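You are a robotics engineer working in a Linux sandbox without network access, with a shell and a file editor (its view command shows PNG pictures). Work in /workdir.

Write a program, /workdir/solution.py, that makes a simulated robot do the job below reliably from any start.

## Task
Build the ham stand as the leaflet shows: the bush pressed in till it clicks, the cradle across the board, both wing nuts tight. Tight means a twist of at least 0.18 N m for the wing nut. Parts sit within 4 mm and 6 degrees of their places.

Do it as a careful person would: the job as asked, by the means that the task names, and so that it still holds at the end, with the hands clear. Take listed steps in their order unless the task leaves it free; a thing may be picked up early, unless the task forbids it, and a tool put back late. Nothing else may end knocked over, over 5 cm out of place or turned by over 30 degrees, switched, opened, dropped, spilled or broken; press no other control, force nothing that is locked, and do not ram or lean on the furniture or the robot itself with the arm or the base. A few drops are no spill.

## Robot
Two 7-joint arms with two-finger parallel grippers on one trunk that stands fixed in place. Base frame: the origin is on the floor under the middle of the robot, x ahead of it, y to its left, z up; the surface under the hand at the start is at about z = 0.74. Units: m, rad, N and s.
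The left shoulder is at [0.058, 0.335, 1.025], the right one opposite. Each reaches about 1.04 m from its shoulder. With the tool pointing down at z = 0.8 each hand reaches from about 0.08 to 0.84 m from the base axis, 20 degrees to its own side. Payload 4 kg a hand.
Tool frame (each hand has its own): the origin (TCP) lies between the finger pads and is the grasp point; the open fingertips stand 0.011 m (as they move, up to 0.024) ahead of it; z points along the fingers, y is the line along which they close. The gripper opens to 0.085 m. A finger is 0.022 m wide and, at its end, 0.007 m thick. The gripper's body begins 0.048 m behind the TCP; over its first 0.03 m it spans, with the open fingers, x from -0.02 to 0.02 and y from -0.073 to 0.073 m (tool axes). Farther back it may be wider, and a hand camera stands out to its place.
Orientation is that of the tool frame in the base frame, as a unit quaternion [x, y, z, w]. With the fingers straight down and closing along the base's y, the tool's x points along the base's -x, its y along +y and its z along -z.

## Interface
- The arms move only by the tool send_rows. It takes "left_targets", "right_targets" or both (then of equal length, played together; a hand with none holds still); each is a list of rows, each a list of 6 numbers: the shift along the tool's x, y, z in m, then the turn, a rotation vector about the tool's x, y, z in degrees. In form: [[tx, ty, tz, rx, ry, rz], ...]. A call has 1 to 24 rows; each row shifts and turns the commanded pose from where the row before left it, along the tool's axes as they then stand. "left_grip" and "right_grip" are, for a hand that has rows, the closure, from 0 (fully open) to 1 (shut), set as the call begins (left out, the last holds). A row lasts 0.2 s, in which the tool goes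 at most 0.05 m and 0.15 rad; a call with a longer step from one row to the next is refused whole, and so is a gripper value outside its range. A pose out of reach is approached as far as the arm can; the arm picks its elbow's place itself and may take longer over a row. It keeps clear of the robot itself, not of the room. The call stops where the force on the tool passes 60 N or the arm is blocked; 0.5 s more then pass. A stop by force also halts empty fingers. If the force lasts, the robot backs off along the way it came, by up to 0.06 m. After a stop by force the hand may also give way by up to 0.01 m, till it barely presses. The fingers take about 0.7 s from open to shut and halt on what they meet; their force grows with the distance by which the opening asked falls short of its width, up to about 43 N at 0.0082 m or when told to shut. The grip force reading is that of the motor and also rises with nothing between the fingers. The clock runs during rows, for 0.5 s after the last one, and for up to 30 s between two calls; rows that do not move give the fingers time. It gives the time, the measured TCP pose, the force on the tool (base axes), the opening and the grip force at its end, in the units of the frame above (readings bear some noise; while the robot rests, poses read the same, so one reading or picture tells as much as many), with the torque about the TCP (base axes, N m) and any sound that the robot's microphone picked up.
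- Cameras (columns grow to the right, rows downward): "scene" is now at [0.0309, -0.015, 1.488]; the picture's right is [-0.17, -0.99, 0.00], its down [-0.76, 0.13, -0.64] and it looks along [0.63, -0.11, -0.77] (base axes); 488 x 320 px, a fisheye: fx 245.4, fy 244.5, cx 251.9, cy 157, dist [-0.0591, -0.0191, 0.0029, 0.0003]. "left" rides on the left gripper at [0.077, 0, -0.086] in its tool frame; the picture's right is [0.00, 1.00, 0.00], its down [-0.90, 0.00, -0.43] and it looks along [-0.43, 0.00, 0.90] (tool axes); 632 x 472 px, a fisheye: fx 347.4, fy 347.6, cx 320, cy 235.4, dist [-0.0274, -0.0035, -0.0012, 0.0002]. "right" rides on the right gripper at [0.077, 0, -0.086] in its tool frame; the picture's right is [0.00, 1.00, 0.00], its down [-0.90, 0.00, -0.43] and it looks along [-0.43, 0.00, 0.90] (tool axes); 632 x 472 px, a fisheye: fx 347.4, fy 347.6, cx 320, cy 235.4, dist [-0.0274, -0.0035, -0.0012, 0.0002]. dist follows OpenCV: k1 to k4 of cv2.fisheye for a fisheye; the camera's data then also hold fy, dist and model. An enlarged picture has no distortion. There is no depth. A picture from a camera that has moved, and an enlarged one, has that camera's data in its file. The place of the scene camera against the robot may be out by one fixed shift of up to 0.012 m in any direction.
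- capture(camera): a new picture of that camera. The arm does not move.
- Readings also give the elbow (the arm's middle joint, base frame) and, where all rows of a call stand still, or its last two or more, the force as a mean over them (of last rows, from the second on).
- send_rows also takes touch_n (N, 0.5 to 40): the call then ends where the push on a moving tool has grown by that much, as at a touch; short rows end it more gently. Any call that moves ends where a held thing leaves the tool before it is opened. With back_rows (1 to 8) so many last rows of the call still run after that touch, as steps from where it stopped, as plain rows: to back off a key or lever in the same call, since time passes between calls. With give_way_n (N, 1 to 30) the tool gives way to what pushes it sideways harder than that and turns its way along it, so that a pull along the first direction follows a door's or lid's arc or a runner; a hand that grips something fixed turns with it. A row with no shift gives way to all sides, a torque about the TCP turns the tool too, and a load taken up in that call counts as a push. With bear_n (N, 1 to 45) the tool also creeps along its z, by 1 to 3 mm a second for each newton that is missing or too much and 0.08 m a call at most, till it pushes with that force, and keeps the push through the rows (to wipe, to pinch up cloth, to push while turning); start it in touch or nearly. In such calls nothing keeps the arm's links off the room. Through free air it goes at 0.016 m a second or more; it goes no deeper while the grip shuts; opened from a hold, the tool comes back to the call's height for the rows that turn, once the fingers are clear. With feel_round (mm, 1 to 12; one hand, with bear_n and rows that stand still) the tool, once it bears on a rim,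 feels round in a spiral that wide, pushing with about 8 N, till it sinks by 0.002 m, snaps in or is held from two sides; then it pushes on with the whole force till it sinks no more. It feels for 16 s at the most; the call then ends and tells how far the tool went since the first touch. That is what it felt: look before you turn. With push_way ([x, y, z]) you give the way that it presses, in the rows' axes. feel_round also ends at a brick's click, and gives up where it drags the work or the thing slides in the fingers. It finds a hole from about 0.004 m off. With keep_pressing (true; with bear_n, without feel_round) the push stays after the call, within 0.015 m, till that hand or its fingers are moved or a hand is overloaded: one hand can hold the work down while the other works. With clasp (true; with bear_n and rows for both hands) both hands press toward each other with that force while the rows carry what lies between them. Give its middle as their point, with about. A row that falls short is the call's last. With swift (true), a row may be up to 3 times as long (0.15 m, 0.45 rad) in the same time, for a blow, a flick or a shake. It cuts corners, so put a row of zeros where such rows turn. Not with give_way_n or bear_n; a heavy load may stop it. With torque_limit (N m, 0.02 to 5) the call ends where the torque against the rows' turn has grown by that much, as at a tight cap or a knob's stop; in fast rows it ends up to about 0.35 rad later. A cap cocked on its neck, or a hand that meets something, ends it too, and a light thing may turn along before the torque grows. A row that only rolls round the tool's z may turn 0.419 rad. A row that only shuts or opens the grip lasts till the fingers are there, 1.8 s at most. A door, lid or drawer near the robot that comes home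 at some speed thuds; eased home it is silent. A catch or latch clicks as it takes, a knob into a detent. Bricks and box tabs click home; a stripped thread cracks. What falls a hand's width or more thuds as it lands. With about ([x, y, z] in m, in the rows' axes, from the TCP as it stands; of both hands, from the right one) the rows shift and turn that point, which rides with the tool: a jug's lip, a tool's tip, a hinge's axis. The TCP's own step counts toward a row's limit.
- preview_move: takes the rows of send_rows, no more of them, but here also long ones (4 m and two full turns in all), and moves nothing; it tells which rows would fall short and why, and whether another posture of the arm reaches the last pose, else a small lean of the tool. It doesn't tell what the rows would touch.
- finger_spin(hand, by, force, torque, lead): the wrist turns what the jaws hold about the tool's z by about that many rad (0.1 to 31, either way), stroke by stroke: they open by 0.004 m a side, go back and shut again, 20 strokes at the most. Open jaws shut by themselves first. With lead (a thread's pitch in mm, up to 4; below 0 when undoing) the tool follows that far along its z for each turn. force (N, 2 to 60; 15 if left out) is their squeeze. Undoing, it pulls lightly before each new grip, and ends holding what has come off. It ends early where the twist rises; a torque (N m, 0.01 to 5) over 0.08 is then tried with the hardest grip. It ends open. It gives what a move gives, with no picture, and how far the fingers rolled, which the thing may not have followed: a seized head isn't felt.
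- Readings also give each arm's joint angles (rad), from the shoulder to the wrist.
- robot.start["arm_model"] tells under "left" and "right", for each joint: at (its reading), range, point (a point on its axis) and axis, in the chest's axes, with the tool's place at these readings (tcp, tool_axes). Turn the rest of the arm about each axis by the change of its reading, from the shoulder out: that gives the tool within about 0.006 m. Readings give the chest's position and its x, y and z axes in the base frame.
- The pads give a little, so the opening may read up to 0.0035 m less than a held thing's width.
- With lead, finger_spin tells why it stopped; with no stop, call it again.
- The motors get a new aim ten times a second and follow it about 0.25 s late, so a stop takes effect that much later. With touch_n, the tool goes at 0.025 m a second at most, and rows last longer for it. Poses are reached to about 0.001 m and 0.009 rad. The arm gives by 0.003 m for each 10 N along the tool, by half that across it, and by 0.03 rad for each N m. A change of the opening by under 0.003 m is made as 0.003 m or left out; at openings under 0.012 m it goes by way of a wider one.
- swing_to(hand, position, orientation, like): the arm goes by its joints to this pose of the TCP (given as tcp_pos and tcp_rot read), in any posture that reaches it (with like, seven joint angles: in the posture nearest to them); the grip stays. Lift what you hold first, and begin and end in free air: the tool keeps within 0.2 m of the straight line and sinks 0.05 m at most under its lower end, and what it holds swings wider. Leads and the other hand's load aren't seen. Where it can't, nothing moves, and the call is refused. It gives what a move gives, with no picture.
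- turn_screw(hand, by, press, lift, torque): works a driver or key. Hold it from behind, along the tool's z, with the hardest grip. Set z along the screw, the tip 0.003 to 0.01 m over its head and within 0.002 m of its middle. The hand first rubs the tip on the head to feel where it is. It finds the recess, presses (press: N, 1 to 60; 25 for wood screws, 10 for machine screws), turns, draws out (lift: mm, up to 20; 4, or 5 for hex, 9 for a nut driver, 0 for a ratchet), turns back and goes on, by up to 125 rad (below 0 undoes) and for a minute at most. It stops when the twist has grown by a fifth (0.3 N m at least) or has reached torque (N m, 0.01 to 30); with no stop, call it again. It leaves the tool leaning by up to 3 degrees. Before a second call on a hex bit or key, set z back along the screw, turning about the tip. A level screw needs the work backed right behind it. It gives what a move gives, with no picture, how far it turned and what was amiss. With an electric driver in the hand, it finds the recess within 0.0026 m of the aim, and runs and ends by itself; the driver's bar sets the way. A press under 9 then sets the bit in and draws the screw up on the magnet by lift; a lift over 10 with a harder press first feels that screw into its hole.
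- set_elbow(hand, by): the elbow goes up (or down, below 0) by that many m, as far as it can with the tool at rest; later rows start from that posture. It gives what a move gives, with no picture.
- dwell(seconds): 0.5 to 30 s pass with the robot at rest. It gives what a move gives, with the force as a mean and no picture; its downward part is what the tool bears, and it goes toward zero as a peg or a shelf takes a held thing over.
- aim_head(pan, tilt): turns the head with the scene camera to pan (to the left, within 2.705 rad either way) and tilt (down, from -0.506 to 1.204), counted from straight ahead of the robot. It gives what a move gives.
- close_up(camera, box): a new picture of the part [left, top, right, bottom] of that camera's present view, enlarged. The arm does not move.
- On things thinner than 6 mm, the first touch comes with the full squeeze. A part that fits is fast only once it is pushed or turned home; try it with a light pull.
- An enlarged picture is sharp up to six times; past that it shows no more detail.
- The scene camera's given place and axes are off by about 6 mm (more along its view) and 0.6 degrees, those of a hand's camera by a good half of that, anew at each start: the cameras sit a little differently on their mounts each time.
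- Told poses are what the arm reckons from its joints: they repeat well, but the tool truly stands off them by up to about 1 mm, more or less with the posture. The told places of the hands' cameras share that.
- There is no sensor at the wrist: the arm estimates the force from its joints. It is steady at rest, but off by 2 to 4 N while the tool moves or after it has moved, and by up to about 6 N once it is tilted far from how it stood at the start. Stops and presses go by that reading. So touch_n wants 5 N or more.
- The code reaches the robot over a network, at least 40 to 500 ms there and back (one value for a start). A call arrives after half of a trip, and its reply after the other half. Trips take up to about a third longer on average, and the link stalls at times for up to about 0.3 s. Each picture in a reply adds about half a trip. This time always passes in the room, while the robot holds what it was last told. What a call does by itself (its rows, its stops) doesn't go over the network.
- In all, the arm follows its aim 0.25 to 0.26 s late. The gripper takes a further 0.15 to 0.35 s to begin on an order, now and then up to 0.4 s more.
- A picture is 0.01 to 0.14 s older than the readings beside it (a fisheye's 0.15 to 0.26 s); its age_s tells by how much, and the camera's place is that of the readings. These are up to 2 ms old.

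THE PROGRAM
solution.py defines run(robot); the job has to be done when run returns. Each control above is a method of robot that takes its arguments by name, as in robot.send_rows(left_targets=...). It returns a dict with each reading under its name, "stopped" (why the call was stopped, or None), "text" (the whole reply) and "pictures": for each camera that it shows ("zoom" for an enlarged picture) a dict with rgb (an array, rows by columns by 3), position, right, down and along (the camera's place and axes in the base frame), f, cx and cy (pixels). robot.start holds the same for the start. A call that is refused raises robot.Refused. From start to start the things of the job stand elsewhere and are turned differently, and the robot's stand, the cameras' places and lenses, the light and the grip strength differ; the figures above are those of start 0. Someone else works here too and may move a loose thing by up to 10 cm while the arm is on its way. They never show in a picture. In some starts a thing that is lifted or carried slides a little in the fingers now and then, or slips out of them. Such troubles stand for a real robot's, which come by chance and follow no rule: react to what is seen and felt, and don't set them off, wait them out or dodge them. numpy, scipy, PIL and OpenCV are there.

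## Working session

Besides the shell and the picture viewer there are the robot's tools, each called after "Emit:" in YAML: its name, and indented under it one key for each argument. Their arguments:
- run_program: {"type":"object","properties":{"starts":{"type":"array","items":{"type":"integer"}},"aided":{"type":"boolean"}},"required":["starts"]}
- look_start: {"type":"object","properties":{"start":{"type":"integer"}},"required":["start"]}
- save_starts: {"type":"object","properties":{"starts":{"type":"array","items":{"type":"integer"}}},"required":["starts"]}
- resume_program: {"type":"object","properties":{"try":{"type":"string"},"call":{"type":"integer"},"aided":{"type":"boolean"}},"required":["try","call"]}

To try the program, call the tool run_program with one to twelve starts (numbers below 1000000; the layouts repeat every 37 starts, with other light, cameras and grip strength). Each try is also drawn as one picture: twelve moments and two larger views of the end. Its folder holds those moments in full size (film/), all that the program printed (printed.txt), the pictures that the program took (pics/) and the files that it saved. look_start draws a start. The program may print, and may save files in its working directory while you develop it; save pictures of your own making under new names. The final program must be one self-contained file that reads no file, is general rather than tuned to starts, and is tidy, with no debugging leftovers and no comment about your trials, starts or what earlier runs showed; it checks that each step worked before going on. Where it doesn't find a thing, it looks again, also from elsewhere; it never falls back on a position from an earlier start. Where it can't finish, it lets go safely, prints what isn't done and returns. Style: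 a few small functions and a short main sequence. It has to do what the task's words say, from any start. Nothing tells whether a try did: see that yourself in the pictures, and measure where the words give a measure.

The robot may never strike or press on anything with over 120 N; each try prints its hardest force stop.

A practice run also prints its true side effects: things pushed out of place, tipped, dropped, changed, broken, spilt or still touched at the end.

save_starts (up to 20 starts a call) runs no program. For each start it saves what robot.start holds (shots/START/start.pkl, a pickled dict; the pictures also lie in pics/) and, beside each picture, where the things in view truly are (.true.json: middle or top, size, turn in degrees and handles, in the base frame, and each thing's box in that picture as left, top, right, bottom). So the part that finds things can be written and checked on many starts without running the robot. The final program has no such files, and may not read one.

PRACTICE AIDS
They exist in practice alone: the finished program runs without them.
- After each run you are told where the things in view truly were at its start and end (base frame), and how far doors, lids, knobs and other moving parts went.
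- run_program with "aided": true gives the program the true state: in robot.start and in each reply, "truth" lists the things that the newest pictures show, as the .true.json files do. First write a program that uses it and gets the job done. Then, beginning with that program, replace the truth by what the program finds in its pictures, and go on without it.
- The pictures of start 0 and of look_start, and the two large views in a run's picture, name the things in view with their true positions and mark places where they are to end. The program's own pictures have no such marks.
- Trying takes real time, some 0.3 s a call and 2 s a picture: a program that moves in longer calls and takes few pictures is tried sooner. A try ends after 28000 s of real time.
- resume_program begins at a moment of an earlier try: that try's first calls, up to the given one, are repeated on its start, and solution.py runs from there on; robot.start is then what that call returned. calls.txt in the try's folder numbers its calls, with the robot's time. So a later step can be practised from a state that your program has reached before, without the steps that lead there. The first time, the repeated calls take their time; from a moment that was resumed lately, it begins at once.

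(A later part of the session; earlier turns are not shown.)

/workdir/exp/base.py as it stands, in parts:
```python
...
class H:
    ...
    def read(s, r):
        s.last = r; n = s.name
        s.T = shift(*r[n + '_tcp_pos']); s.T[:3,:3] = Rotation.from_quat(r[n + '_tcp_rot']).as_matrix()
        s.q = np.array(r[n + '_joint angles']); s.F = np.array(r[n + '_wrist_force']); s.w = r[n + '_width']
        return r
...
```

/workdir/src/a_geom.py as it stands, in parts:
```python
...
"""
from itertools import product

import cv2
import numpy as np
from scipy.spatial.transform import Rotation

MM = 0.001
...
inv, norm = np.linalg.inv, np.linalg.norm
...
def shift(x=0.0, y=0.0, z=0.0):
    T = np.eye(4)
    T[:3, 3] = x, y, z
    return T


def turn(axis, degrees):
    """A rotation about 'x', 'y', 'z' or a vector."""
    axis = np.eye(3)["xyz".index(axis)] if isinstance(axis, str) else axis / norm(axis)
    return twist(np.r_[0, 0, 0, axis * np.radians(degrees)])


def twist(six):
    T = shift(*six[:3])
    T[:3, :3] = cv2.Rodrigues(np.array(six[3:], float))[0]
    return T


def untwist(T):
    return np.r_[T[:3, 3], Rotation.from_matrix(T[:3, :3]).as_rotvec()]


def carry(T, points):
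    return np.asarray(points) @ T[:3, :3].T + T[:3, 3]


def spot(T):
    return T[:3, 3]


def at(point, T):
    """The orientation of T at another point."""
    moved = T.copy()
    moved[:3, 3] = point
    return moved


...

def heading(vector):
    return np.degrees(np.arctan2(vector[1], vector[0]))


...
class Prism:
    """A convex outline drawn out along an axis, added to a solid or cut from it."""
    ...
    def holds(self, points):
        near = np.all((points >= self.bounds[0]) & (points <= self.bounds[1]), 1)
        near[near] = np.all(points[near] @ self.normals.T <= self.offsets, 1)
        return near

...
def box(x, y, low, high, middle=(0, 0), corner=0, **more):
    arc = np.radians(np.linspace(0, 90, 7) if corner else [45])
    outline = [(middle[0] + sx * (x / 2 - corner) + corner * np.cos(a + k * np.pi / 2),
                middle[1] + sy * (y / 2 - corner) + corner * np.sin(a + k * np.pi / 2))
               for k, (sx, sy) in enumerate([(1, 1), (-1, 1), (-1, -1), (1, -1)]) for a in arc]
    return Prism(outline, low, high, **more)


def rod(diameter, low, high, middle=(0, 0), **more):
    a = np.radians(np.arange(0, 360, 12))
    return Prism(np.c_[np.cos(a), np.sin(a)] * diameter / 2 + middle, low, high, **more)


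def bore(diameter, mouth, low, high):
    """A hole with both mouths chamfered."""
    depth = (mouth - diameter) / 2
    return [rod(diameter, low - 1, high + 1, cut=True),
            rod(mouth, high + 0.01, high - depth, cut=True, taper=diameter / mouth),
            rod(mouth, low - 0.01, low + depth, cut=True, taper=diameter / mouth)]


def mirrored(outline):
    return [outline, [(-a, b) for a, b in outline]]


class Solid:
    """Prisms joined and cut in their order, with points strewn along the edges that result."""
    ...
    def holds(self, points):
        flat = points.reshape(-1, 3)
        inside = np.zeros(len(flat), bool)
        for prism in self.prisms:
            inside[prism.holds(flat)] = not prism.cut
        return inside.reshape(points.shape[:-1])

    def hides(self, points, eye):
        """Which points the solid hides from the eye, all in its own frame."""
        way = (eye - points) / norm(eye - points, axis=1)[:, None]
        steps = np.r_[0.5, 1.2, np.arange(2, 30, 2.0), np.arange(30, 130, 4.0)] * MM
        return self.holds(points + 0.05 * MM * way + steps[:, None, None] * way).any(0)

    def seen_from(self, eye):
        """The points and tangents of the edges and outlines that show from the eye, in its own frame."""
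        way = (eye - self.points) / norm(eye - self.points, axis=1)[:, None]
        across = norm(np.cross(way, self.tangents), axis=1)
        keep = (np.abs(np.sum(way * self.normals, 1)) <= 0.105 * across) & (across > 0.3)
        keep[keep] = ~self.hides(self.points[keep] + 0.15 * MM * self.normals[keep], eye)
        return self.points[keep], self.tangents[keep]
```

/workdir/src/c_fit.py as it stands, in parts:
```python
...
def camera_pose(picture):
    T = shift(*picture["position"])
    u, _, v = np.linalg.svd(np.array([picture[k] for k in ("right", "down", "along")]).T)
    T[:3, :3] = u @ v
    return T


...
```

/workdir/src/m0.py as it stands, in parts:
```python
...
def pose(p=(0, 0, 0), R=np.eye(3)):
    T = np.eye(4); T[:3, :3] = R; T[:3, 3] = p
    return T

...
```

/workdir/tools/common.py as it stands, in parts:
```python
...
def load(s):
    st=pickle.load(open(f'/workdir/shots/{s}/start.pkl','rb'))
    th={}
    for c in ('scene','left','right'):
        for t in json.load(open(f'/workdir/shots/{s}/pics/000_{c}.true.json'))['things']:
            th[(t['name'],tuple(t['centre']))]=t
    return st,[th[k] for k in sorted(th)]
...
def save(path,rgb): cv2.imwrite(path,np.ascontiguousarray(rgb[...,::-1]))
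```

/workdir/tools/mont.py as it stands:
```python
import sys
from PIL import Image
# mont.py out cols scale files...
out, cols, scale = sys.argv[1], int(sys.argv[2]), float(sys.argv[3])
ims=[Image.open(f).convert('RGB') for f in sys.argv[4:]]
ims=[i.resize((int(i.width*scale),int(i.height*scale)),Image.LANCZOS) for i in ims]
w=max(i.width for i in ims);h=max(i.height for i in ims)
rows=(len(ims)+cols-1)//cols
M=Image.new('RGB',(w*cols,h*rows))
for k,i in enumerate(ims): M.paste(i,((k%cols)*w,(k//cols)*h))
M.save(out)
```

```bash
cd /workdir && python3 tools/mont.py view/a.png 7 0.4 runs/004_start3/pics/*_zoom.png; ls runs/002_start0/pics
```

```text
000_left.json
000_left.png
000_right.json
000_right.png
000_scene.json
000_scene.png
001_zoom.json
001_zoom.png
002_zoom.json
002_zoom.png
003_zoom.json
003_zoom.png
004_zoom.json
004_zoom.png
005_zoom.json
005_zoom.png
006_zoom.json
006_zoom.png
007_zoom.json
007_zoom.png
008_zoom.json
008_zoom.png
009_zoom.json
009_zoom.png
010_zoom.json
010_zoom.png
011_zoom.json
011_zoom.png
```

View /workdir/view/a.png

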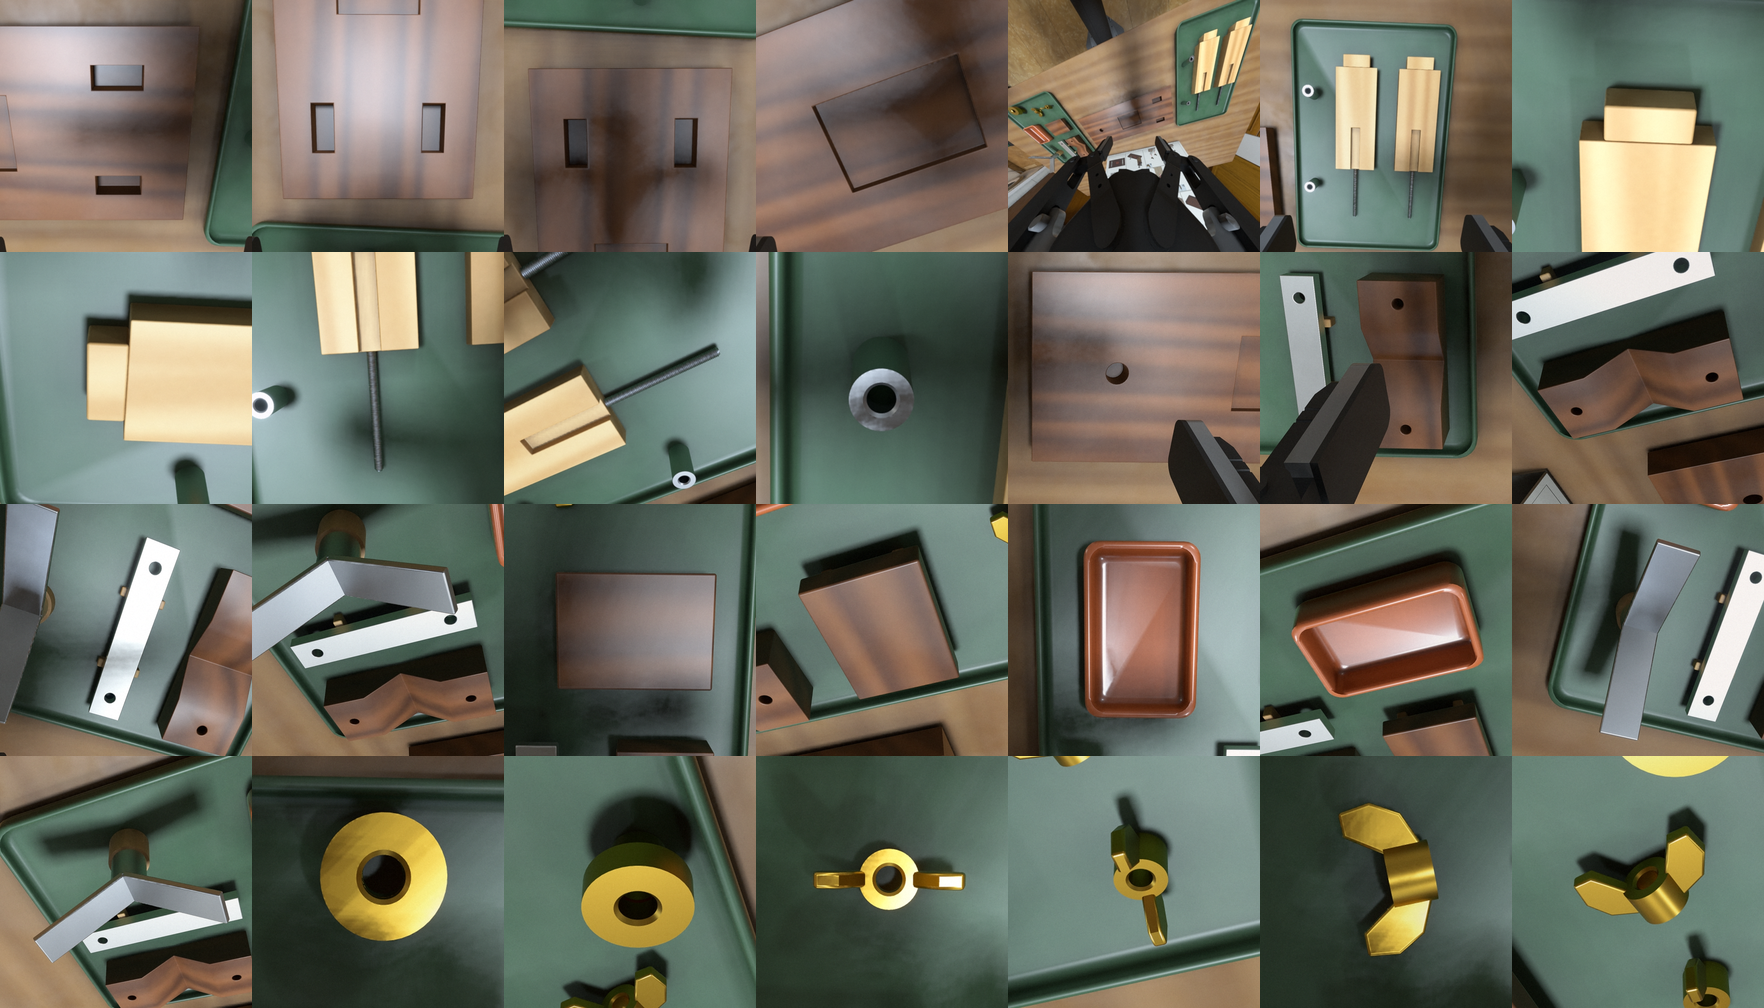

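```bash
cd /workdir && python3 tools/mont.py view/a.png 4 0.9 runs/002_start0/pics/*_zoom.png
```

```text
(no output)
```

View /workdir/view/a.png

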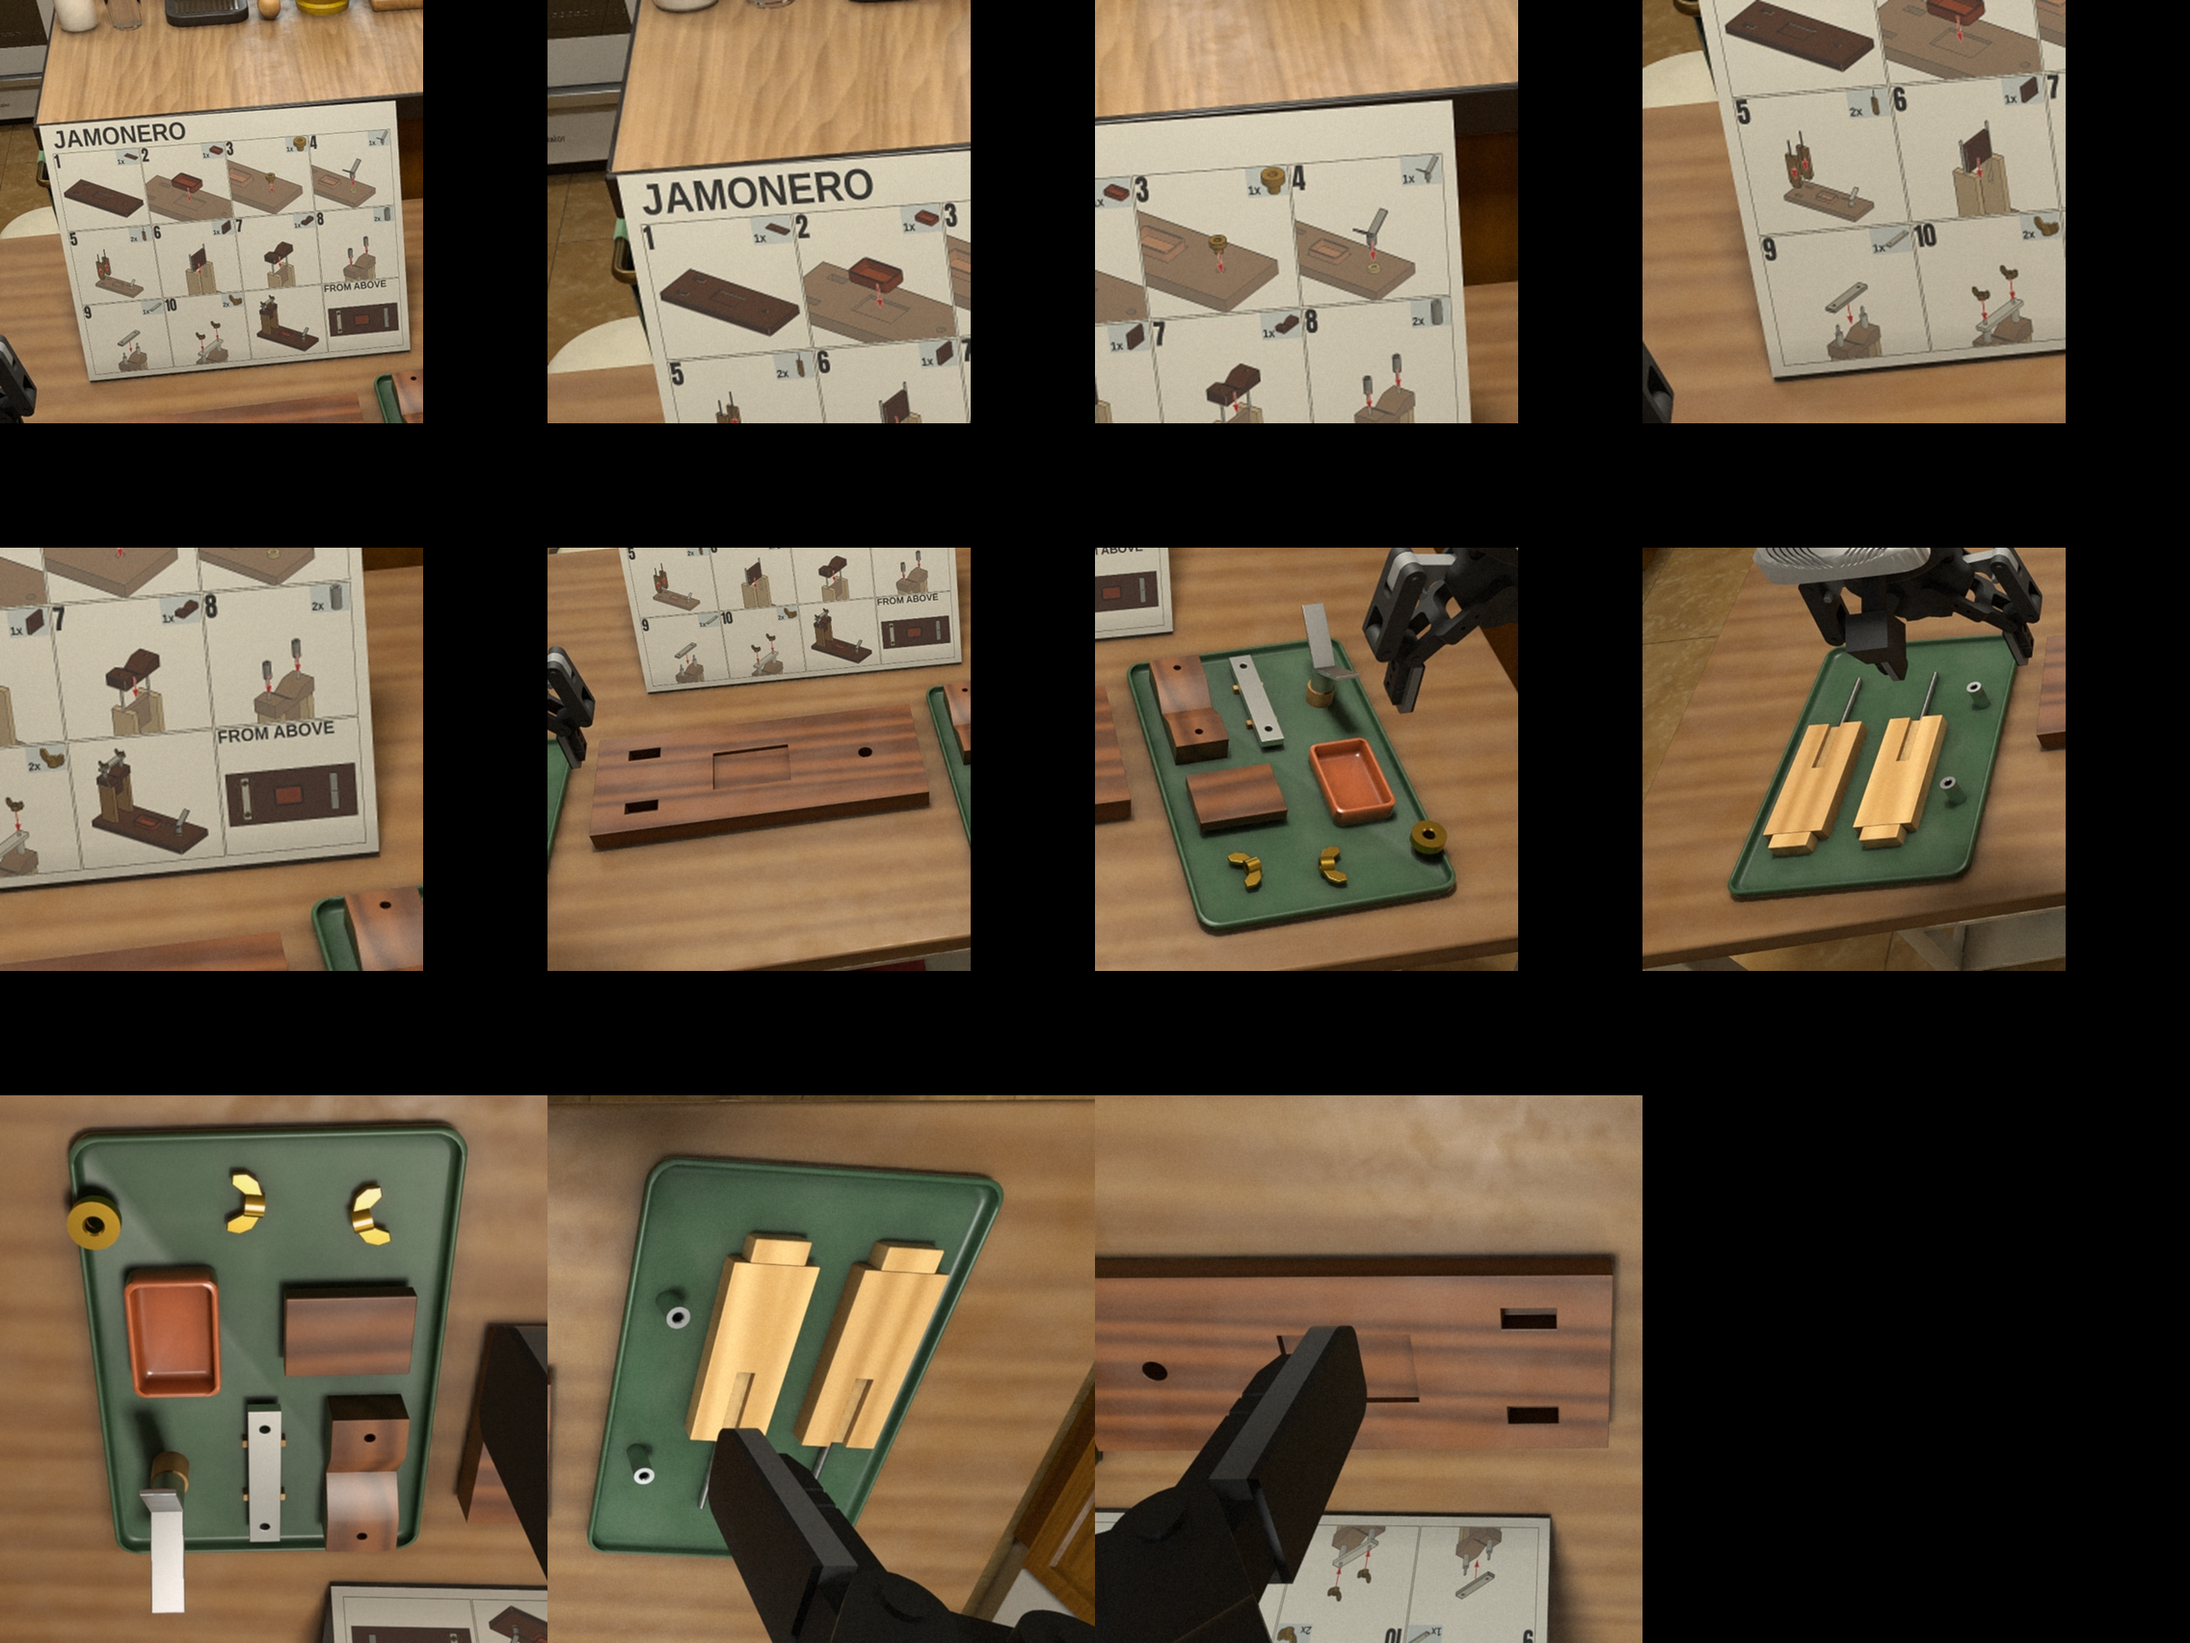

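```bash
cd /workdir && cat > /tmp/t.py <<'EOF'
exec(open('/workdir/tools/geo.py').read())
import pickle
a=np.arcsin(0.4314)
CAM=shift(.077,0,-.086); CAM[:3,:3]=np.array([[0,1,0],[-np.cos(a),0,-np.sin(a)],[-np.sin(a),0,np.cos(a)]]).T
for s in (2,7):
    sh=pickle.load(open(f'/workdir/runs/006_start{s}/shots.pkl','rb'))
    for x in sh[:9]:
        p=x['pic']; d=untwist(inv(x['T']@CAM)@camera_pose(p))
        print(x['tag'],x['hand'],np.round(d*1000,2),p['f'],p['cx'],p['cy'],p['rgb'].shape, p.get('age_s'))
st,_=load(3)
print({k:v for k,v in st['pictures']['left'].items() if k!='rgb'}); print(st.keys())
print(pickle.load(open('/tmp/cal.pkl','rb')))
EOF
python3 /tmp/t.py; head -c 1500 runs/005_start4/calls.txt
```

```text
cal right [ 0.    0.67 -0.08  2.75  0.31 -0.19] 587.0 315.8 433.5 (632, 632, 3) 0.178
cal right [ 0.1   0.3  -0.1   1.07 -0.52 -1.35] 587.0 315.8 433.5 (632, 632, 3) 0.182
cal right [ 0.23  0.46 -0.06 -0.52  0.16 -2.45] 587.0 315.8 433.5 (632, 632, 3) 0.203
cal right [ 0.11  0.2  -0.15  1.41 -0.03 -0.8 ] 587.0 315.8 433.5 (632, 632, 3) 0.188
cal right [-0.27  0.27 -0.14  1.22  1.83 -1.36] 587.0 315.8 433.5 (632, 632, 3) 0.197
finger right [-0.32  0.23 -0.27  1.    1.77 -1.5 ] 582.6 315.8 132.4 (632, 632, 3) 0.203
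finger right [-0.34  0.2  -0.17  1.15  1.77 -1.56] 582.6 315.8 132.4 (632, 632, 3) 0.19
finger right [-0.32  0.23 -0.27  1.15  1.77 -1.56] 582.6 315.8 132.4 (632, 632, 3) 0.192
cal left [ 0.29  0.38  0.01  4.01  2.37 -2.67] 587.0 315.8 433.5 (632, 632, 3) 0.183
cal right [ 0.27  0.5  -0.39  1.65 -1.22  0.17] 587.0 315.8 433.5 (632, 632, 3) 0.203
cal right [ 0.05  0.57 -0.37  1.82 -0.62 -1.41] 587.0 315.8 433.5 (632, 632, 3) 0.171
cal right [-0.05  0.06 -0.42  0.14 -1.45 -1.27] 587.0 315.8 433.5 (632, 632, 3) 0.171
cal right [-0.46  0.6  -0.56 -0.32  1.6   0.13] 587.0 315.8 433.5 (632, 632, 3) 0.187
cal right [-0.16  0.31 -0.08  1.55  0.65 -0.24] 587.0 315.8 433.5 (632, 632, 3) 0.176
finger right [ 0.03  0.5  -0.1   3.19  0.76  1.83] 582.6 315.8 132.4 (632, 632, 3) 0.194
finger right [ 0.03  0.5  -0.1   3.14  0.76  1.78] 582.6 315.8 132.4 (632, 632, 3) 0.188
finger right [-0.04  0.57 -0.1   3.15  0.78  1.68] 582.6 315.8 132.4 (632, 632, 3) 0.202
cal left [ 0.23 -0.27 -0.44  2.28  0.99  1.38] 587.0 315.8 433.5 (632, 632, 3) 0.189
{'position': array([0.5193, 0.0799, 1.0726]), 'right': array([ 0.0021,  1.    , -0.0025]), 'down': array([ 9.017e-01, -8.000e-04,  4.323e-01]), 'along': array([ 0.4323, -0.003 , -0.9017]), 'f': 347.4, 'cx': 320.0, 'cy': 235.4, 'fy': 347.6, 'dist': array([-0.0274, -0.0035, -0.0012,  0.0002]), 'model': 'fisheye', 'age_s': 0.162}
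dict_keys(['stopped', 'text', 'clock', 'left_tcp_pos', 'left_tcp_rot', 'left_wrist_force', 'left_moment', 'left_width', 'left_finger_force', 'left_joint angles', 'left_elbow', 'right_tcp_pos', 'right_tcp_rot', 'right_wrist_force', 'right_moment', 'right_width', 'right_finger_force', 'right_joint angles', 'right_elbow', 'chest position', 'chest axes', 'head pan, tilt', 'pictures', 'arm_model'])
{('006_start2', 'right'): array([[ 9.99989745e-01,  2.36263890e-05,  4.52867012e-03,
        -1.57457507e-03],
       [-2.43130865e-05,  9.99999988e-01,  1.51578376e-04,
        -1.03444684e-03],
       [-4.52866648e-03, -1.51686928e-04,  9.99989734e-01,
        -4.19039549e-03],
       [ 0.00000000e+00,  0.00000000e+00,  0.00000000e+00,
         1.00000000e+00]]), ('006_start2', 'left'): array([[ 9.99986770e-01,  1.49423154e-04, -5.14180109e-03,
         2.34503057e-03],
       [-1.80872139e-04,  9.99981278e-01, -6.11641508e-03,
         1.81369330e-03],
       [ 5.14079089e-03,  6.11726417e-03,  9.99968075e-01,
        -1.66933530e-03],
       [ 0.00000000e+00,  0.00000000e+00,  0.00000000e+00,
         1.00000000e+00]]), ('006_start12', 'right'): array([[ 0.99998528, -0.00413883,  0.00350992, -0.00515092],
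       [ 0.00416529,  0.99996271, -0.00756435,  0.00101793],
       [-0.00347848,  0.00757886,  0.99996523, -0.0015277 ],
       [ 0.        ,  0.        ,  0.        ,  1.        ]]), ('006_start12', 'left'): array([[ 9.99993476e-01,  1.32090409e-03, -3.36213416e-03,
        -1.46176263e-03],
       [-1.34172560e-03,  9.99979891e-01, -6.19823974e-03,
         9.14796481e-04],
       [ 3.35387927e-03,  6.20271036e-03,  9.99975139e-01,
        -1.05503904e-03],
       [ 0.00000000e+00,  0.00000000e+00,  0.00000000e+00,
         1.00000000e+00]]), ('006_start7', 'right'): array([[ 9.99999615e-01, -4.98210782e-05,  8.76123524e-04,
        -1.23399817e-03],
       [ 5.09109720e-05,  9.99999225e-01, -1.24401725e-03,
         1.54968816e-03],
       [-8.76060867e-04,  1.24406138e-03,  9.99998842e-01,
         1.67828342e-03],
       [ 0.00000000e+00,  0.00000000e+00,  0.00000000e+00,
         1.00000000e+00]]), ('006_start7', 'left'): array([[ 9.99999319e-01, -6.83830407e-04, -9.45904836e-04,
        -3.20172994e-04],
       [ 6.74338375e-04,  9.99949781e-01, -9.99905050e-03,
         3.48939887e-03],
       [ 9.52694988e-04,  9.99840583e-03,  9.99949561e-01,
         5.29322998e-03],
       [ 0.00000000e+00,  0.00000000e+00,  0.00000000e+00,
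         1.00000000e+00]])}
1 6.5 s swing_to
2 15.6 s swing_to
3 16.0 s close_up
4 22.1 s swing_to
5 22.5 s close_up
6 32.8 s swing_to
7 33.2 s close_up
8 38.9 s swing_to
9 39.3 s close_up
10 49.8 s swing_to
11 50.2 s close_up
12 53.9 s swing_to
13 54.2 s close_up
14 61.4 s swing_to
15 61.8 s close_up
16 67.6 s swing_to
17 68.0 s close_up
18 71.1 s swing_to
19 72.2 s send_rows
20 72.6 s close_up
21 74.3 s send_rows
22 74.7 s close_up
23 76.3 s send_rows
24 76.7 s close_up
25 78.6 s send_rows
26 79.0 s close_up
27 80.7 s send_rows
28 81.1 s close_up
29 82.8 s send_rows
30 83.2 s close_up
31 86.4 s swing_to
32 90.3 s swing_to
33 90.7 s close_up
34 96.7 s swing_to
35 97.1 s close_up
36 107.4 s swing_to
37 107.8 s close_up
38 112.9 s swing_to
39 113.3 s close_up
40 123.3 s swing_to
41 123.7 s close_up
42 127.5 s swing_to
43 127.8 s close_up
44 135.0 s swing_to
45 135.3 s close_up
46 142.8 s swing_to
47 143.2 s close_up
48 146.9 s swing_to
49 148.0 s send_rows
50 148.4 s close_up
51 150.1 s send_rows
52 150.4 s close_up
53 152.2 s send_rows
54 152.5 s close_up
55 154.2 s send_rows
56 154.6 s close_up
57 156.3 s send_rows
58 156.7 s close_up
59 158.5 s send_rows
60 159.0 s close_up
61 161.0 s swing_to
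62 162.1 s send_rows
63 167.0 s send_rows
64 168.5 s send_rows
65 169.9 s send_rows
66 171.4 s send_rows
67 174.5 s send_rows
68 176.0 s send_rows
69 177.1 s send_rows
70 178.6 s send_rows
71 179.9 s send_rows
72 184.0 s send_rows
73 185.2 s send_rows
74 186.7 s send_rows
75 192.7 s swing_to
76 195.0 s send_rows
```

```bash
cd /workdir && rm -f src/m0.py && python3 - <<'EOF'
import re
p='src/a_geom.py'; s=open(p).read()
s=s.replace('''from itertools import product

import cv2
import numpy as np
from scipy.spatial.transform import Rotation
''','''from functools import cached_property, lru_cache
from itertools import product

import cv2
import numpy as np
from scipy import ndimage
from scipy.spatial.transform import Rotation
''')
s=s.replace('''def carry(T, points):
    return np.asarray(points) @ T[:3, :3].T + T[:3, 3]


def spot(T):
    return T[:3, 3]
''','''def carry(T, points):
    """Points moved by a pose, or by each of several poses."""
    return np.asarray(points) @ np.swapaxes(T[..., :3, :3], -1, -2) + (spot(T)[:, None] if T.ndim > 2 else spot(T))


def spot(T):
    return T[..., :3, 3]
''')
s=s.replace('''def heading(vector):''','''def between(A, B, part):
    return at(spot(A) + part * (spot(B) - spot(A)), A @ twist(part * untwist(inv(A) @ B)))


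def heading(vector):''')
s=s.replace('''    def hides(self, points, eye):''','''    def skin(self, step):
        """Points all over the surface, at most a step apart."""
        ticks = [np.linspace(a + 1e-5, b - 1e-5, int((b - a) / step) + 2) for a, b in zip(self.low, self.high)]
        grid = np.stack(np.meshgrid(*ticks, indexing="ij"), -1)
        inside = self.holds(grid)
        return np.vstack([grid[inside & ~ndimage.binary_erosion(inside)], self.points])

    def hides(self, points, eye):''')
open(p,'w').write(s)
EOF
cat > src/b_parts.py <<'EOF'


# ---------------------------------------------------------------- the gripper's shape

def fingertip(width):
    """How far the fingertips stand ahead of the TCP at an opening."""
    return -0.033 + np.sqrt(0.057 ** 2 - (width / 2 - 0.006) ** 2)


@lru_cache(None)
def fingers(opening):
    """The fingers' outer bounds, in the tool frame, at an opening in millimetres."""
    tip, inner = fingertip(opening * MM) / MM, opening / 2
    links = [(22, inner, inner + 7, tip - 10, tip), (22, inner, inner + 15, tip - 38, tip - 10),
             (38, min(inner, 10), inner + 36, -60, tip - 38)]
    return Solid([box(x, b - a, low, high, (0, side * (a + b) / 2)) for x, a, b, low, high in links
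                  for side in (1, -1)], 4)


def pad_sides(opening):
    """The narrow sides of the two pads that face the hand's camera."""
    tip, inner = fingertip(opening * MM) / MM, opening / 2 + 1.64 - 0.0057 * opening
    return Solid([box(0.4, 4.94, tip - 38.7, tip - 5.25, (10.8, side * (inner + 2.47))) for side in (1, -1)], 1)


BODY = Solid([box(40, 146, -78, -48), rod(76, -140, -78), rod(94, -360, -140),
              box(55, 30, -120, -80, (67.5, 0)), box(50, 100, -175, -145, (55, 0))], 30)
BODY_SKIN = BODY.skin(25 * MM)


# ---------------------------------------------------------------- the parts

FIRM = [(0, 8), (0, 14)]
FINE = [(side, bite) for side in (-6, 0, 6) for bite in (2.5, 4.5, 7, 11)]
STANDING, UPSIDE_DOWN = np.eye(4), turn("x", 180)
ON_SIDE, ON_BACK, ON_FRONT = turn("x", 90), turn("y", -90), turn("y", 90)


class Kind:
    """A sort of thing: its shape, the turns that leave it the same, the ways it can lie and be pinched.

    A pinch is a point, the line along which the jaws close, the width there and how little it is liked.
    A hold is where that point comes on the pads: how far to the side and how far behind the tips.
    The depth is how far the part slides to reach its seat.
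    """

    def __init__(self, name, prisms, spacing, fold=2, flips=False, rests=(STANDING,), pinches=(), holds=FINE, depth=0):
        self.name, self.solid = name, Solid(prisms, spacing)
        self.pinches, self.holds, self.depth, self.fold = pinches, holds, depth * MM, fold
        flip = shift(*self.solid.middle) @ UPSIDE_DOWN @ shift(*-self.solid.middle)
        self.twins = np.array([turn("z", 360 * k / fold) @ side for k in range(fold)
                               for side in [STANDING, flip][:1 + flips]])
        self.rests = [self.laid(rest) for rest in rests]

    def laid(self, rest):
        """The pose in which the part lies that way round with its middle over the origin."""
        x, y, _ = carry(rest, self.solid.middle)
        return shift(-x, -y, -carry(rest, self.solid.points)[:, 2].min()) @ rest

    @cached_property
    def skin(self):
        return self.solid.skin(1.5 * MM)

    @cached_property
    def grips(self):
        """The ways to hold the part: tool poses in its frame, the widths held and how little each is liked."""
        found, points = [], self.solid.skin(4 * MM)
        for point, line, width, dislike in self.pinches:
            line = np.array(line) / norm(line)
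            square = Rotation.align_vectors([line], [[0, 1, 0]])[0].as_rotvec()
            for roll, flip, (side, bite) in product(range(0, 360, 15), (0, 180), self.holds):
                G = shift(*np.array(point) * MM) @ twist(np.r_[0, 0, 0, square]) @ turn("y", roll) @ turn("z", flip)
                G = G @ shift(side * MM, 0, bite * MM - fingertip(width * MM))
                local = carry(inv(G), points)
                if not any(s.holds(local).any() for s in (fingers(width + 1), fingers(opening_for(width)), BODY)):
                    found.append((G, width, dislike + abs(side) / 12 + 3 / bite))
        return [np.array(column) for column in zip(*found)]


def opening_for(width):
    return min(width + 9, 85)


X, Y, Z = np.eye(3)
WING = [(6, 1.8), (14.8, 5.3), (18.8, 11.8), (17.9, 19.6), (12.2, 19.5), (6, 10)]
CRADLE_ARM = [(0, 42), (51.8, 76), (54, 72.6), (0, 37.2)]

BOARD = Kind("board", [box(150, 380, -27, 0), box(60, 90, -6.5, 0.01, (0, 10), cut=True),
                       rod(17.4, -19, 0.01, (0, -125), cut=True)]
             + [box(17.3, 37.3, -17.3, 0.01, (x, 135), cut=True) for x in (-42, 42)], 3, fold=1)
TRAY = Kind("tray", [box(330, 225, 0, 13, corner=16), box(320, 215, 4.4, 13.01, corner=11, cut=True)], 6)
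DISH = Kind("dish", [box(56, 86, 0, 20.5, corner=7.5), box(50, 80, 3, 20.51, corner=4.5, cut=True)], 2,
            pinches=[((0, 0, 16), X, 56, 0)], holds=FINE, depth=6.5)
BUSH = Kind("bush", [rod(16, 0, 14), rod(30, 14, 23), *bore(10.6, 12.85, 0, 23)], 2, fold=24,
            rests=(STANDING, UPSIDE_DOWN), pinches=[((0, 0, 19.5), X, 30, 0)], depth=14)
CRADLE = Kind("cradle", [rod(10, 0, 17), rod(22, 17, 40)]
              + [Prism(arm, -11, 11, axis="y") for arm in mirrored(CRADLE_ARM)], 2, rests=(STANDING, ON_SIDE),
              pinches=[((0, 0, 36), Y, 22, 0), ((0, 0, 26), X, 22, 1), ((38, 0, 64.5), (-34, 0, 52), 4, 3)], depth=17)
UPRIGHT = Kind("upright", [box(16, 36, 0, 16), box(16, 56, 16, 156), rod(6, 156, 232, (-3, 0)),
                           box(12, 13.5, 96, 156.01, (8, 0), cut=True)], 3, fold=1,
               rests=(STANDING, ON_BACK, ON_FRONT), holds=FIRM, depth=16,
               pinches=[((x, 0, z), Y, 56, abs(z - 90) / 40) for x in (0, 4, -4) for z in (70, 100, 130)]
               + [((0, y, z), X, 16, abs(z - 90) / 40) for y in (-12, 12) for z in (80, 110, 140)])
BRACE = Kind("brace", [box(79, 12, 0, 58)], 2, flips=True, rests=(STANDING, ON_SIDE), depth=60,
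             pinches=[((0, 0, 50), Y, 12, 0), ((0, 0, 40), X, 79, 1), ((0, 0, 29), Z, 58, 1)], holds=FINE)
SADDLE = Kind("saddle", [box(120, 50, 0, 26), Prism([(-27.52, 26.01), (0, 10), (27.52, 26.01)], -26, 26, "y", cut=True)]
              + [rod(7.4, -1, 26.01, (x, 0), cut=True) for x in (-45, 45)], 2,
              pinches=[((0, 0, 9), Y, 50, 0)], depth=76)
SLEEVE = Kind("sleeve", [rod(15, 0, 30), *bore(6.9, 8.6, 0, 30)], 1.5, fold=24, flips=True, rests=(STANDING, ON_SIDE),
              pinches=[((0, 0, 22), X, 15, 0), ((0, 0, 15), X, 15, 0.5)], depth=50)
BAR = Kind("bar", [box(120, 22, 0, 8)] + [rod(7.8, -0.01, 8.01, (x, 0), cut=True) for x in (-45, 45)], 2, flips=True,
           pinches=[((0, 0, 4), Y, 22, 0)], depth=20)
NUT = Kind("wing nut", [rod(15, 0, 11)] + [Prism(wing, -1.9, 1.9, axis="y") for wing in mirrored(WING)]
           + bore(6.6, 8.4, 0, 11), 1, rests=(STANDING, ON_SIDE), depth=12,
           pinches=[((0, 0, 8), Y, 15, 0), ((0, 0, 15), X, 37, 1), ((0, 0, 9), Z, 19, 2)])
EOF
cat > src/c_fit.py <<'EOF'


# ---------------------------------------------------------------- pictures

class View:
    """An enlarged picture, with the pose of its camera and the solids that may stand in the way."""

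    def __init__(self, picture, pose, blockers=()):
        self.rgb, self.f = picture["rgb"], picture["f"]
        self.centre = np.array([picture["cx"], picture["cy"]])
        self.pose, self.blockers = pose, list(blockers)
        self.tone = cv2.GaussianBlur(np.sqrt(self.rgb.astype(np.float32) + 8), (0, 0), 1.0)

    def pixels(self, points):
        local = carry(inv(self.pose), points)
        return self.f * local[..., :2] / np.maximum(local[..., 2:], 0.01) + self.centre

    def shows(self, pixels, margin=3):
        return np.all((pixels > margin) & (pixels < np.array(self.rgb.shape[1::-1]) - 1 - margin), -1)

    def sample(self, image, pixels):
        pixels = pixels.astype(np.float32)
        return cv2.remap(image, pixels[..., 0], pixels[..., 1], cv2.INTER_LINEAR, borderMode=cv2.BORDER_REPLICATE)

    def scale(self, point):
        """Pixels to the metre at a point."""
        return self.f / max(carry(inv(self.pose), point)[2], 0.01)


class Edges:
    """The edges of a solid that a view should show, and the picture's contrast across each."""

    def __init__(self, view, solid, T, reach):
        eye = spot(view.pose)
        points, tangents = solid.seen_from(carry(inv(T), eye))
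        keep = view.shows(view.pixels(carry(T, points)))
        for blocker, place in view.blockers:
            keep[keep] = ~blocker.hides(carry(inv(place) @ T, points[keep]), carry(inv(place), eye))
        self.view, self.points = view, points[keep]
        self.scale = view.scale(carry(T, self.points.mean(0) if keep.any() else solid.middle))
        self.origin = view.pixels(carry(T, self.points))
        along = view.pixels(carry(T, self.points + tangents[keep] * MM)) - self.origin
        along /= norm(along, axis=1)[:, None] + 1e-9
        self.across = np.c_[-along[:, 1], along[:, 0]]
        span = min(int(reach * self.scale), 200) + 4
        self.steps = np.arange(-span, span + 1.0)
        self.contrast = self.profile(along) if len(self.points) else np.zeros((0, len(self.steps)))

    def profile(self, along):
        grid = self.origin[:, None] + self.across[:, None] * self.steps[:, None]
        tone = sum(self.view.sample(self.view.tone, grid + k * along[:, None]) for k in (-2, 0, 2)) / 3
        slope = norm(np.gradient(tone, axis=1), axis=2)
        crisp = np.maximum(slope - cv2.blur(slope, (11, 1)), 0)
        return crisp / (crisp + 0.25)

    def offsets(self, T):
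        return np.sum((self.view.pixels(carry(T, self.points)) - self.origin) * self.across, 1)

    def pulls(self, T, width):
        """How far each edge wants to go (m), how surely, and how a shift and turn of T would move it."""
        gaps = self.steps - self.offsets(T)[:, None]
        weight = self.contrast ** 3 * np.exp(-0.5 * (gaps / max(width * self.scale, 1.3)) ** 2)
        total = weight.sum(1) + 1e-9
        world = carry(T, self.points)
        local = carry(inv(self.view.pose), world)
        slope = np.c_[self.across, -np.sum(self.across * local[:, :2], 1) / local[:, 2]] / local[:, 2:]
        slope = slope @ self.view.pose[:3, :3].T * self.view.f / self.scale
        return ((weight * gaps).sum(1) / total / self.scale, total / (total + 0.1),
                np.c_[slope, np.cross(world - spot(T), slope)])

    def found(self, T, width=0.3 * MM):
        """For each edge, how clearly the picture has it where T puts it (0 to 1)."""
        near = np.abs(self.steps - self.offsets(T)[:, None]) <= max(width * self.scale, 1.0)
        return np.minimum((self.contrast * near).max(1, initial=0) * 2, 1)


def freedom(mm, degrees, axes=np.eye(4)):
    """The stiffness that ties a fit to its first guess, from its play along and about the given axes."""
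    play = np.r_[np.broadcast_to(mm, 3) * MM, np.radians(np.broadcast_to(degrees, 3))]
    both = np.kron(np.eye(2), axes[:3, :3])
    return both @ np.diag(play ** -2.0) @ both.T


def nudged(T, six):
    return at(spot(T) + six[:3], twist(six) @ T)


def fit(views, solid, guess, tie, reach=3 * MM, start=None):
    """Slides a solid (or one for each view) till its edges lie on the pictures'; gives its pose and the match."""
    T = guess if start is None else start
    solids = solid if isinstance(solid, list) else [solid] * len(views)
    for widths in (np.geomspace(reach / 1.5, reach / 4, 8), np.geomspace(reach / 4, 0.15 * MM, 8)):
        edges = [Edges(view, shape, T, 2 * widths[0]) for view, shape in zip(views, solids)]
        for width in widths:
            stiffness, force = tie.copy(), -tie @ np.r_[spot(T) - spot(guess), untwist(T @ inv(guess))[3:]]
            for e in edges:
                gap, sure, lever = e.pulls(T, width)
                weight = sure * 40 / max(len(gap), 40) / max(width / 2, 0.15 * MM) ** 2
                stiffness += lever.T @ (lever * weight[:, None])
                force += lever.T @ (weight * gap)
            T = nudged(T, np.linalg.solve(stiffness, force))
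    found = np.concatenate([e.found(T) for e in edges])
    return T, found.sum() / max(len(found), 25)


def best_fit(views, solid, guess, tie, starts, reach=3 * MM):
    return max((fit(views, solid, guess, tie, reach, start) for start in starts), key=lambda result: result[1])
EOF
cat > tools/geo.py <<'EOF'
import sys, time, pickle, glob; sys.path.insert(0,'/workdir/tools')
from common import loadpic, save, load
for _f in sorted(glob.glob('/workdir/src/[a-y]_*.py')): exec(compile(open(_f).read(),_f,'exec'))
np.set_printoptions(suppress=True,linewidth=160,precision=3)
def camera_pose(picture):
    T = shift(*picture["position"]); u, _, v = np.linalg.svd(np.array([picture[k] for k in ("right", "down", "along")]).T); T[:3, :3] = u @ v
    return T
def overlay(view, solid, T, im=None, k=1):
    im=view.rgb.copy() if im is None else im
    e=Edges(view,solid,T,MM); f=e.found(T)
    for p,g in zip(e.origin,f):
        cv2.circle(im,(int(p[0]*16),int(p[1]*16)),16*k,(0,255,0) if g>.6 else (255,0,0),-1,cv2.LINE_AA,4)
    return im
def sheet(path,ims,cols=3,scale=1):
    h=max(i.shape[0] for i in ims); w=max(i.shape[1] for i in ims)
    M=np.zeros((h*((len(ims)+cols-1)//cols),w*cols,3),np.uint8)
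    for k,i in enumerate(ims): M[k//cols*h:k//cols*h+i.shape[0],k%cols*w:k%cols*w+i.shape[1]]=i
    save(path,cv2.resize(M,None,fx=scale,fy=scale,interpolation=cv2.INTER_AREA))
def six(T): 
    u=untwist(T); return np.round(np.r_[u[:3]*1000,np.degrees(u[3:])],2)
def shape_fit(make,params,views,poses,tie,fixed=(),rounds=4,reach=2*MM):
    """joint Gauss-Newton over shape parameters; views is a list of view groups, each group with its own pose"""
    from scipy.spatial import cKDTree
    params=dict(params); poses=list(poses); guess=list(poses)
    names=[k for k in params if k not in fixed]
    for it in range(rounds):
        S=make(**params)
        poses=[fit(vs,S,g,tie,reach if it==0 else 1*MM,start=T)[0] for vs,T,g in zip(views,poses,guess)]
        alt=[make(**{**params,k:params[k]+0.04}) for k in names]
        A=np.eye(len(names))/ (2.0)**2; b=np.zeros(len(names))
        for vs,T,g in zip(views,poses,guess):
            Hpp=tie.copy(); Hps=0; Hss=0; bs=0; bp=-tie@np.r_[spot(T)-spot(g),untwist(T@inv(g))[3:]]
            for v in vs:
                e=Edges(v,S,T,3*MM); gap,sure,lever=e.pulls(T,max(reach/2*0.55**it,0.2*MM))
                idx=cKDTree(S.points).query(e.points)[1]; cols=[]
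                for a in alt:
                    d,j=cKDTree(np.c_[a.points,np.abs(a.tangents)*3*MM]).query(np.c_[e.points,np.abs(S.tangents[idx])*3*MM])
                    dp=a.points[j]-e.points; t=S.tangents[idx]; dp-=t*np.sum(dp*t,1)[:,None]
                    dp[norm(dp,axis=1)>0.1*MM]=0
                    cols.append(np.sum((dp@T[:3,:3].T)*lever[:,:3],1)/0.04)
                Js=np.array(cols).T; w=sure*40/max(len(gap),40)/(0.15*MM)**2
                Hpp=Hpp+lever.T@(lever*w[:,None]); Hps=Hps+lever.T@(Js*w[:,None]); Hss=Hss+Js.T@(Js*w[:,None])
                bp=bp+lever.T@(w*gap); bs=bs+Js.T@(w*gap)
            A+=Hss-Hps.T@np.linalg.solve(Hpp,Hps); b+=bs-Hps.T@np.linalg.solve(Hpp,bp)
        d=np.linalg.solve(A,b); sd=np.sqrt(np.diag(inv(A)))
        for k,x in zip(names,d): params[k]+=x
    print({k:'%.2f±%.2f'%(params[k],s) for k,s in zip(names,sd)})
    S=make(**params)
    res=[fit(vs,S,g,tie,1*MM,start=T) for vs,T,g in zip(views,poses,guess)]
    for r,g in zip(res,guess): print('   match %.2f'%r[1],'d',np.round((spot(r[0])-spot(g))*1000,1),np.round(np.degrees(untwist(r[0]@inv(g))[3:]),2))
    return [overlay(v,S,r[0]) for vs,r in zip(views,res) for v in vs]
EOF
cat > /tmp/t.py <<'EOF'
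import time; t0=time.time()
exec(open('/workdir/tools/geo.py').read())
print('import',time.time()-t0)
a=np.arcsin(0.4314)
CAM=shift(.077,0,-.086); CAM[:3,:3]=np.array([[0,1,0],[-np.cos(a),0,-np.sin(a)],[-np.sin(a),0,np.cos(a)]]).T
print(six(inv(shift(.077,0,-.086)@turn('y',-25.56)@turn('z',90))@CAM))
cal=pickle.load(open('/tmp/cal.pkl','rb')); ims=[]
for s in (2,7,12):
    sh=pickle.load(open(f'/workdir/runs/006_start{s}/shots.pkl','rb'))
    for hand in ('right','left'):
        f=[x for x in sh if x['tag']=='finger' and x['hand']==hand]; t0=time.time()
        views=[View(x['pic'],np.eye(4)) for x in f]; solids=[pad_sides(x['w']/MM) for x in f]
        g=inv(CAM)
        # pose of the pads in the camera frame, pivot at the camera
        starts=[shift(x*MM,y*MM)@g for x,y in product((-4,0,4),repeat=2)]
        T,m=best_fit(views,solids,g,freedom(4,0.3),starts,4*MM)
        lens=inv(T); ref=CAM@cal[(f'006_start{s}',hand)]
        d=[(carry(lens@inv(ref),np.array([0,0,z]))-[0,0,z])*1000 for z in (0.02,0.08)]
        print(s,hand,'%.2f'%m,six(inv(CAM)@lens),six(inv(CAM)@ref),d[0].round(2),d[1].round(2),'%.1f'%(time.time()-t0))
for k in (DISH,BUSH,CRADLE,UPRIGHT,BRACE,SADDLE,SLEEVE,BAR,NUT):
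    t0=time.time(); G,w,c=k.grips; print(k.name,len(G),dict(zip(*np.unique(w,return_counts=True))),len(k.solid.points),len(k.skin),'%.1f'%(time.time()-t0))
print(len(BODY_SKIN),len(fingers(20).points))
EOF
python3 /tmp/t.py
```

```text
import 0.8536970615386963
[ 0. -0.  0.  0.  0.  0.]
2 right 0.99 [-0.87 -0.85 -4.43 -0.09  0.15 -0.05] [-1.57 -1.03 -4.19 -0.01  0.26 -0.  ] [-0.21  0.47 -0.4 ] [-0.29  0.34 -0.4 ] 0.3
2 left 1.00 [ 1.69  1.21 -1.68  0.11 -0.13  0.18] [ 2.35  1.81 -1.67  0.35 -0.29 -0.01] [ 0.1  -0.37 -0.06] [-0.15 -0.13 -0.06] 0.3
7 right 0.99 [-1.14  1.92  0.26 -0.04  0.03 -0.11] [-1.23  1.55  1.68  0.07  0.05  0.  ] [ 0.08  0.09 -1.58] [-0.04  0.02 -1.58] 0.3
7 left 0.99 [-0.69  2.58  5.73  0.21  0.02  0.23] [-0.32  3.49  5.29  0.57 -0.05  0.04] [-0.02 -0.28  0.33] [-0.4  -0.13  0.33] 0.3
12 right 1.00 [-5.09  0.16 -1.04  0.13  0.21  0.1 ] [-5.15  1.02 -1.53  0.43  0.2   0.24] [0.   0.13 0.41] [-0.32  0.07  0.4 ] 0.3
12 left 1.00 [-2.06  0.21 -0.25  0.06 -0.05 -0.02] [-1.46  0.91 -1.06  0.36 -0.19 -0.08] [-0.26 -0.3   0.63] [-0.56 -0.14  0.63] 0.3
dish 288 {np.int64(56): np.int64(288)} 1076 9746 0.5
bush 576 {np.int64(30): np.int64(576)} 990 2296 0.5
cradle 1186 {np.int64(4): np.int64(450), np.int64(22): np.int64(736)} 1042 4426 1.4
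upright 727 {np.int64(16): np.int64(318), np.int64(56): np.int64(409)} 1183 12688 2.0
brace 1324 {np.int64(12): np.int64(552), np.int64(58): np.int64(320), np.int64(79): np.int64(452)} 300 6092 1.4
saddle 256 {np.int64(50): np.int64(256)} 1254 10912 0.6
sleeve 1152 {np.int64(15): np.int64(1152)} 1410 2294 1.1
bar 352 {np.int64(22): np.int64(352)} 660 4328 0.4
wing nut 1232 {np.int64(15): np.int64(576), np.int64(19): np.int64(80), np.int64(37): np.int64(576)} 1030 1720 1.1
567 400
```

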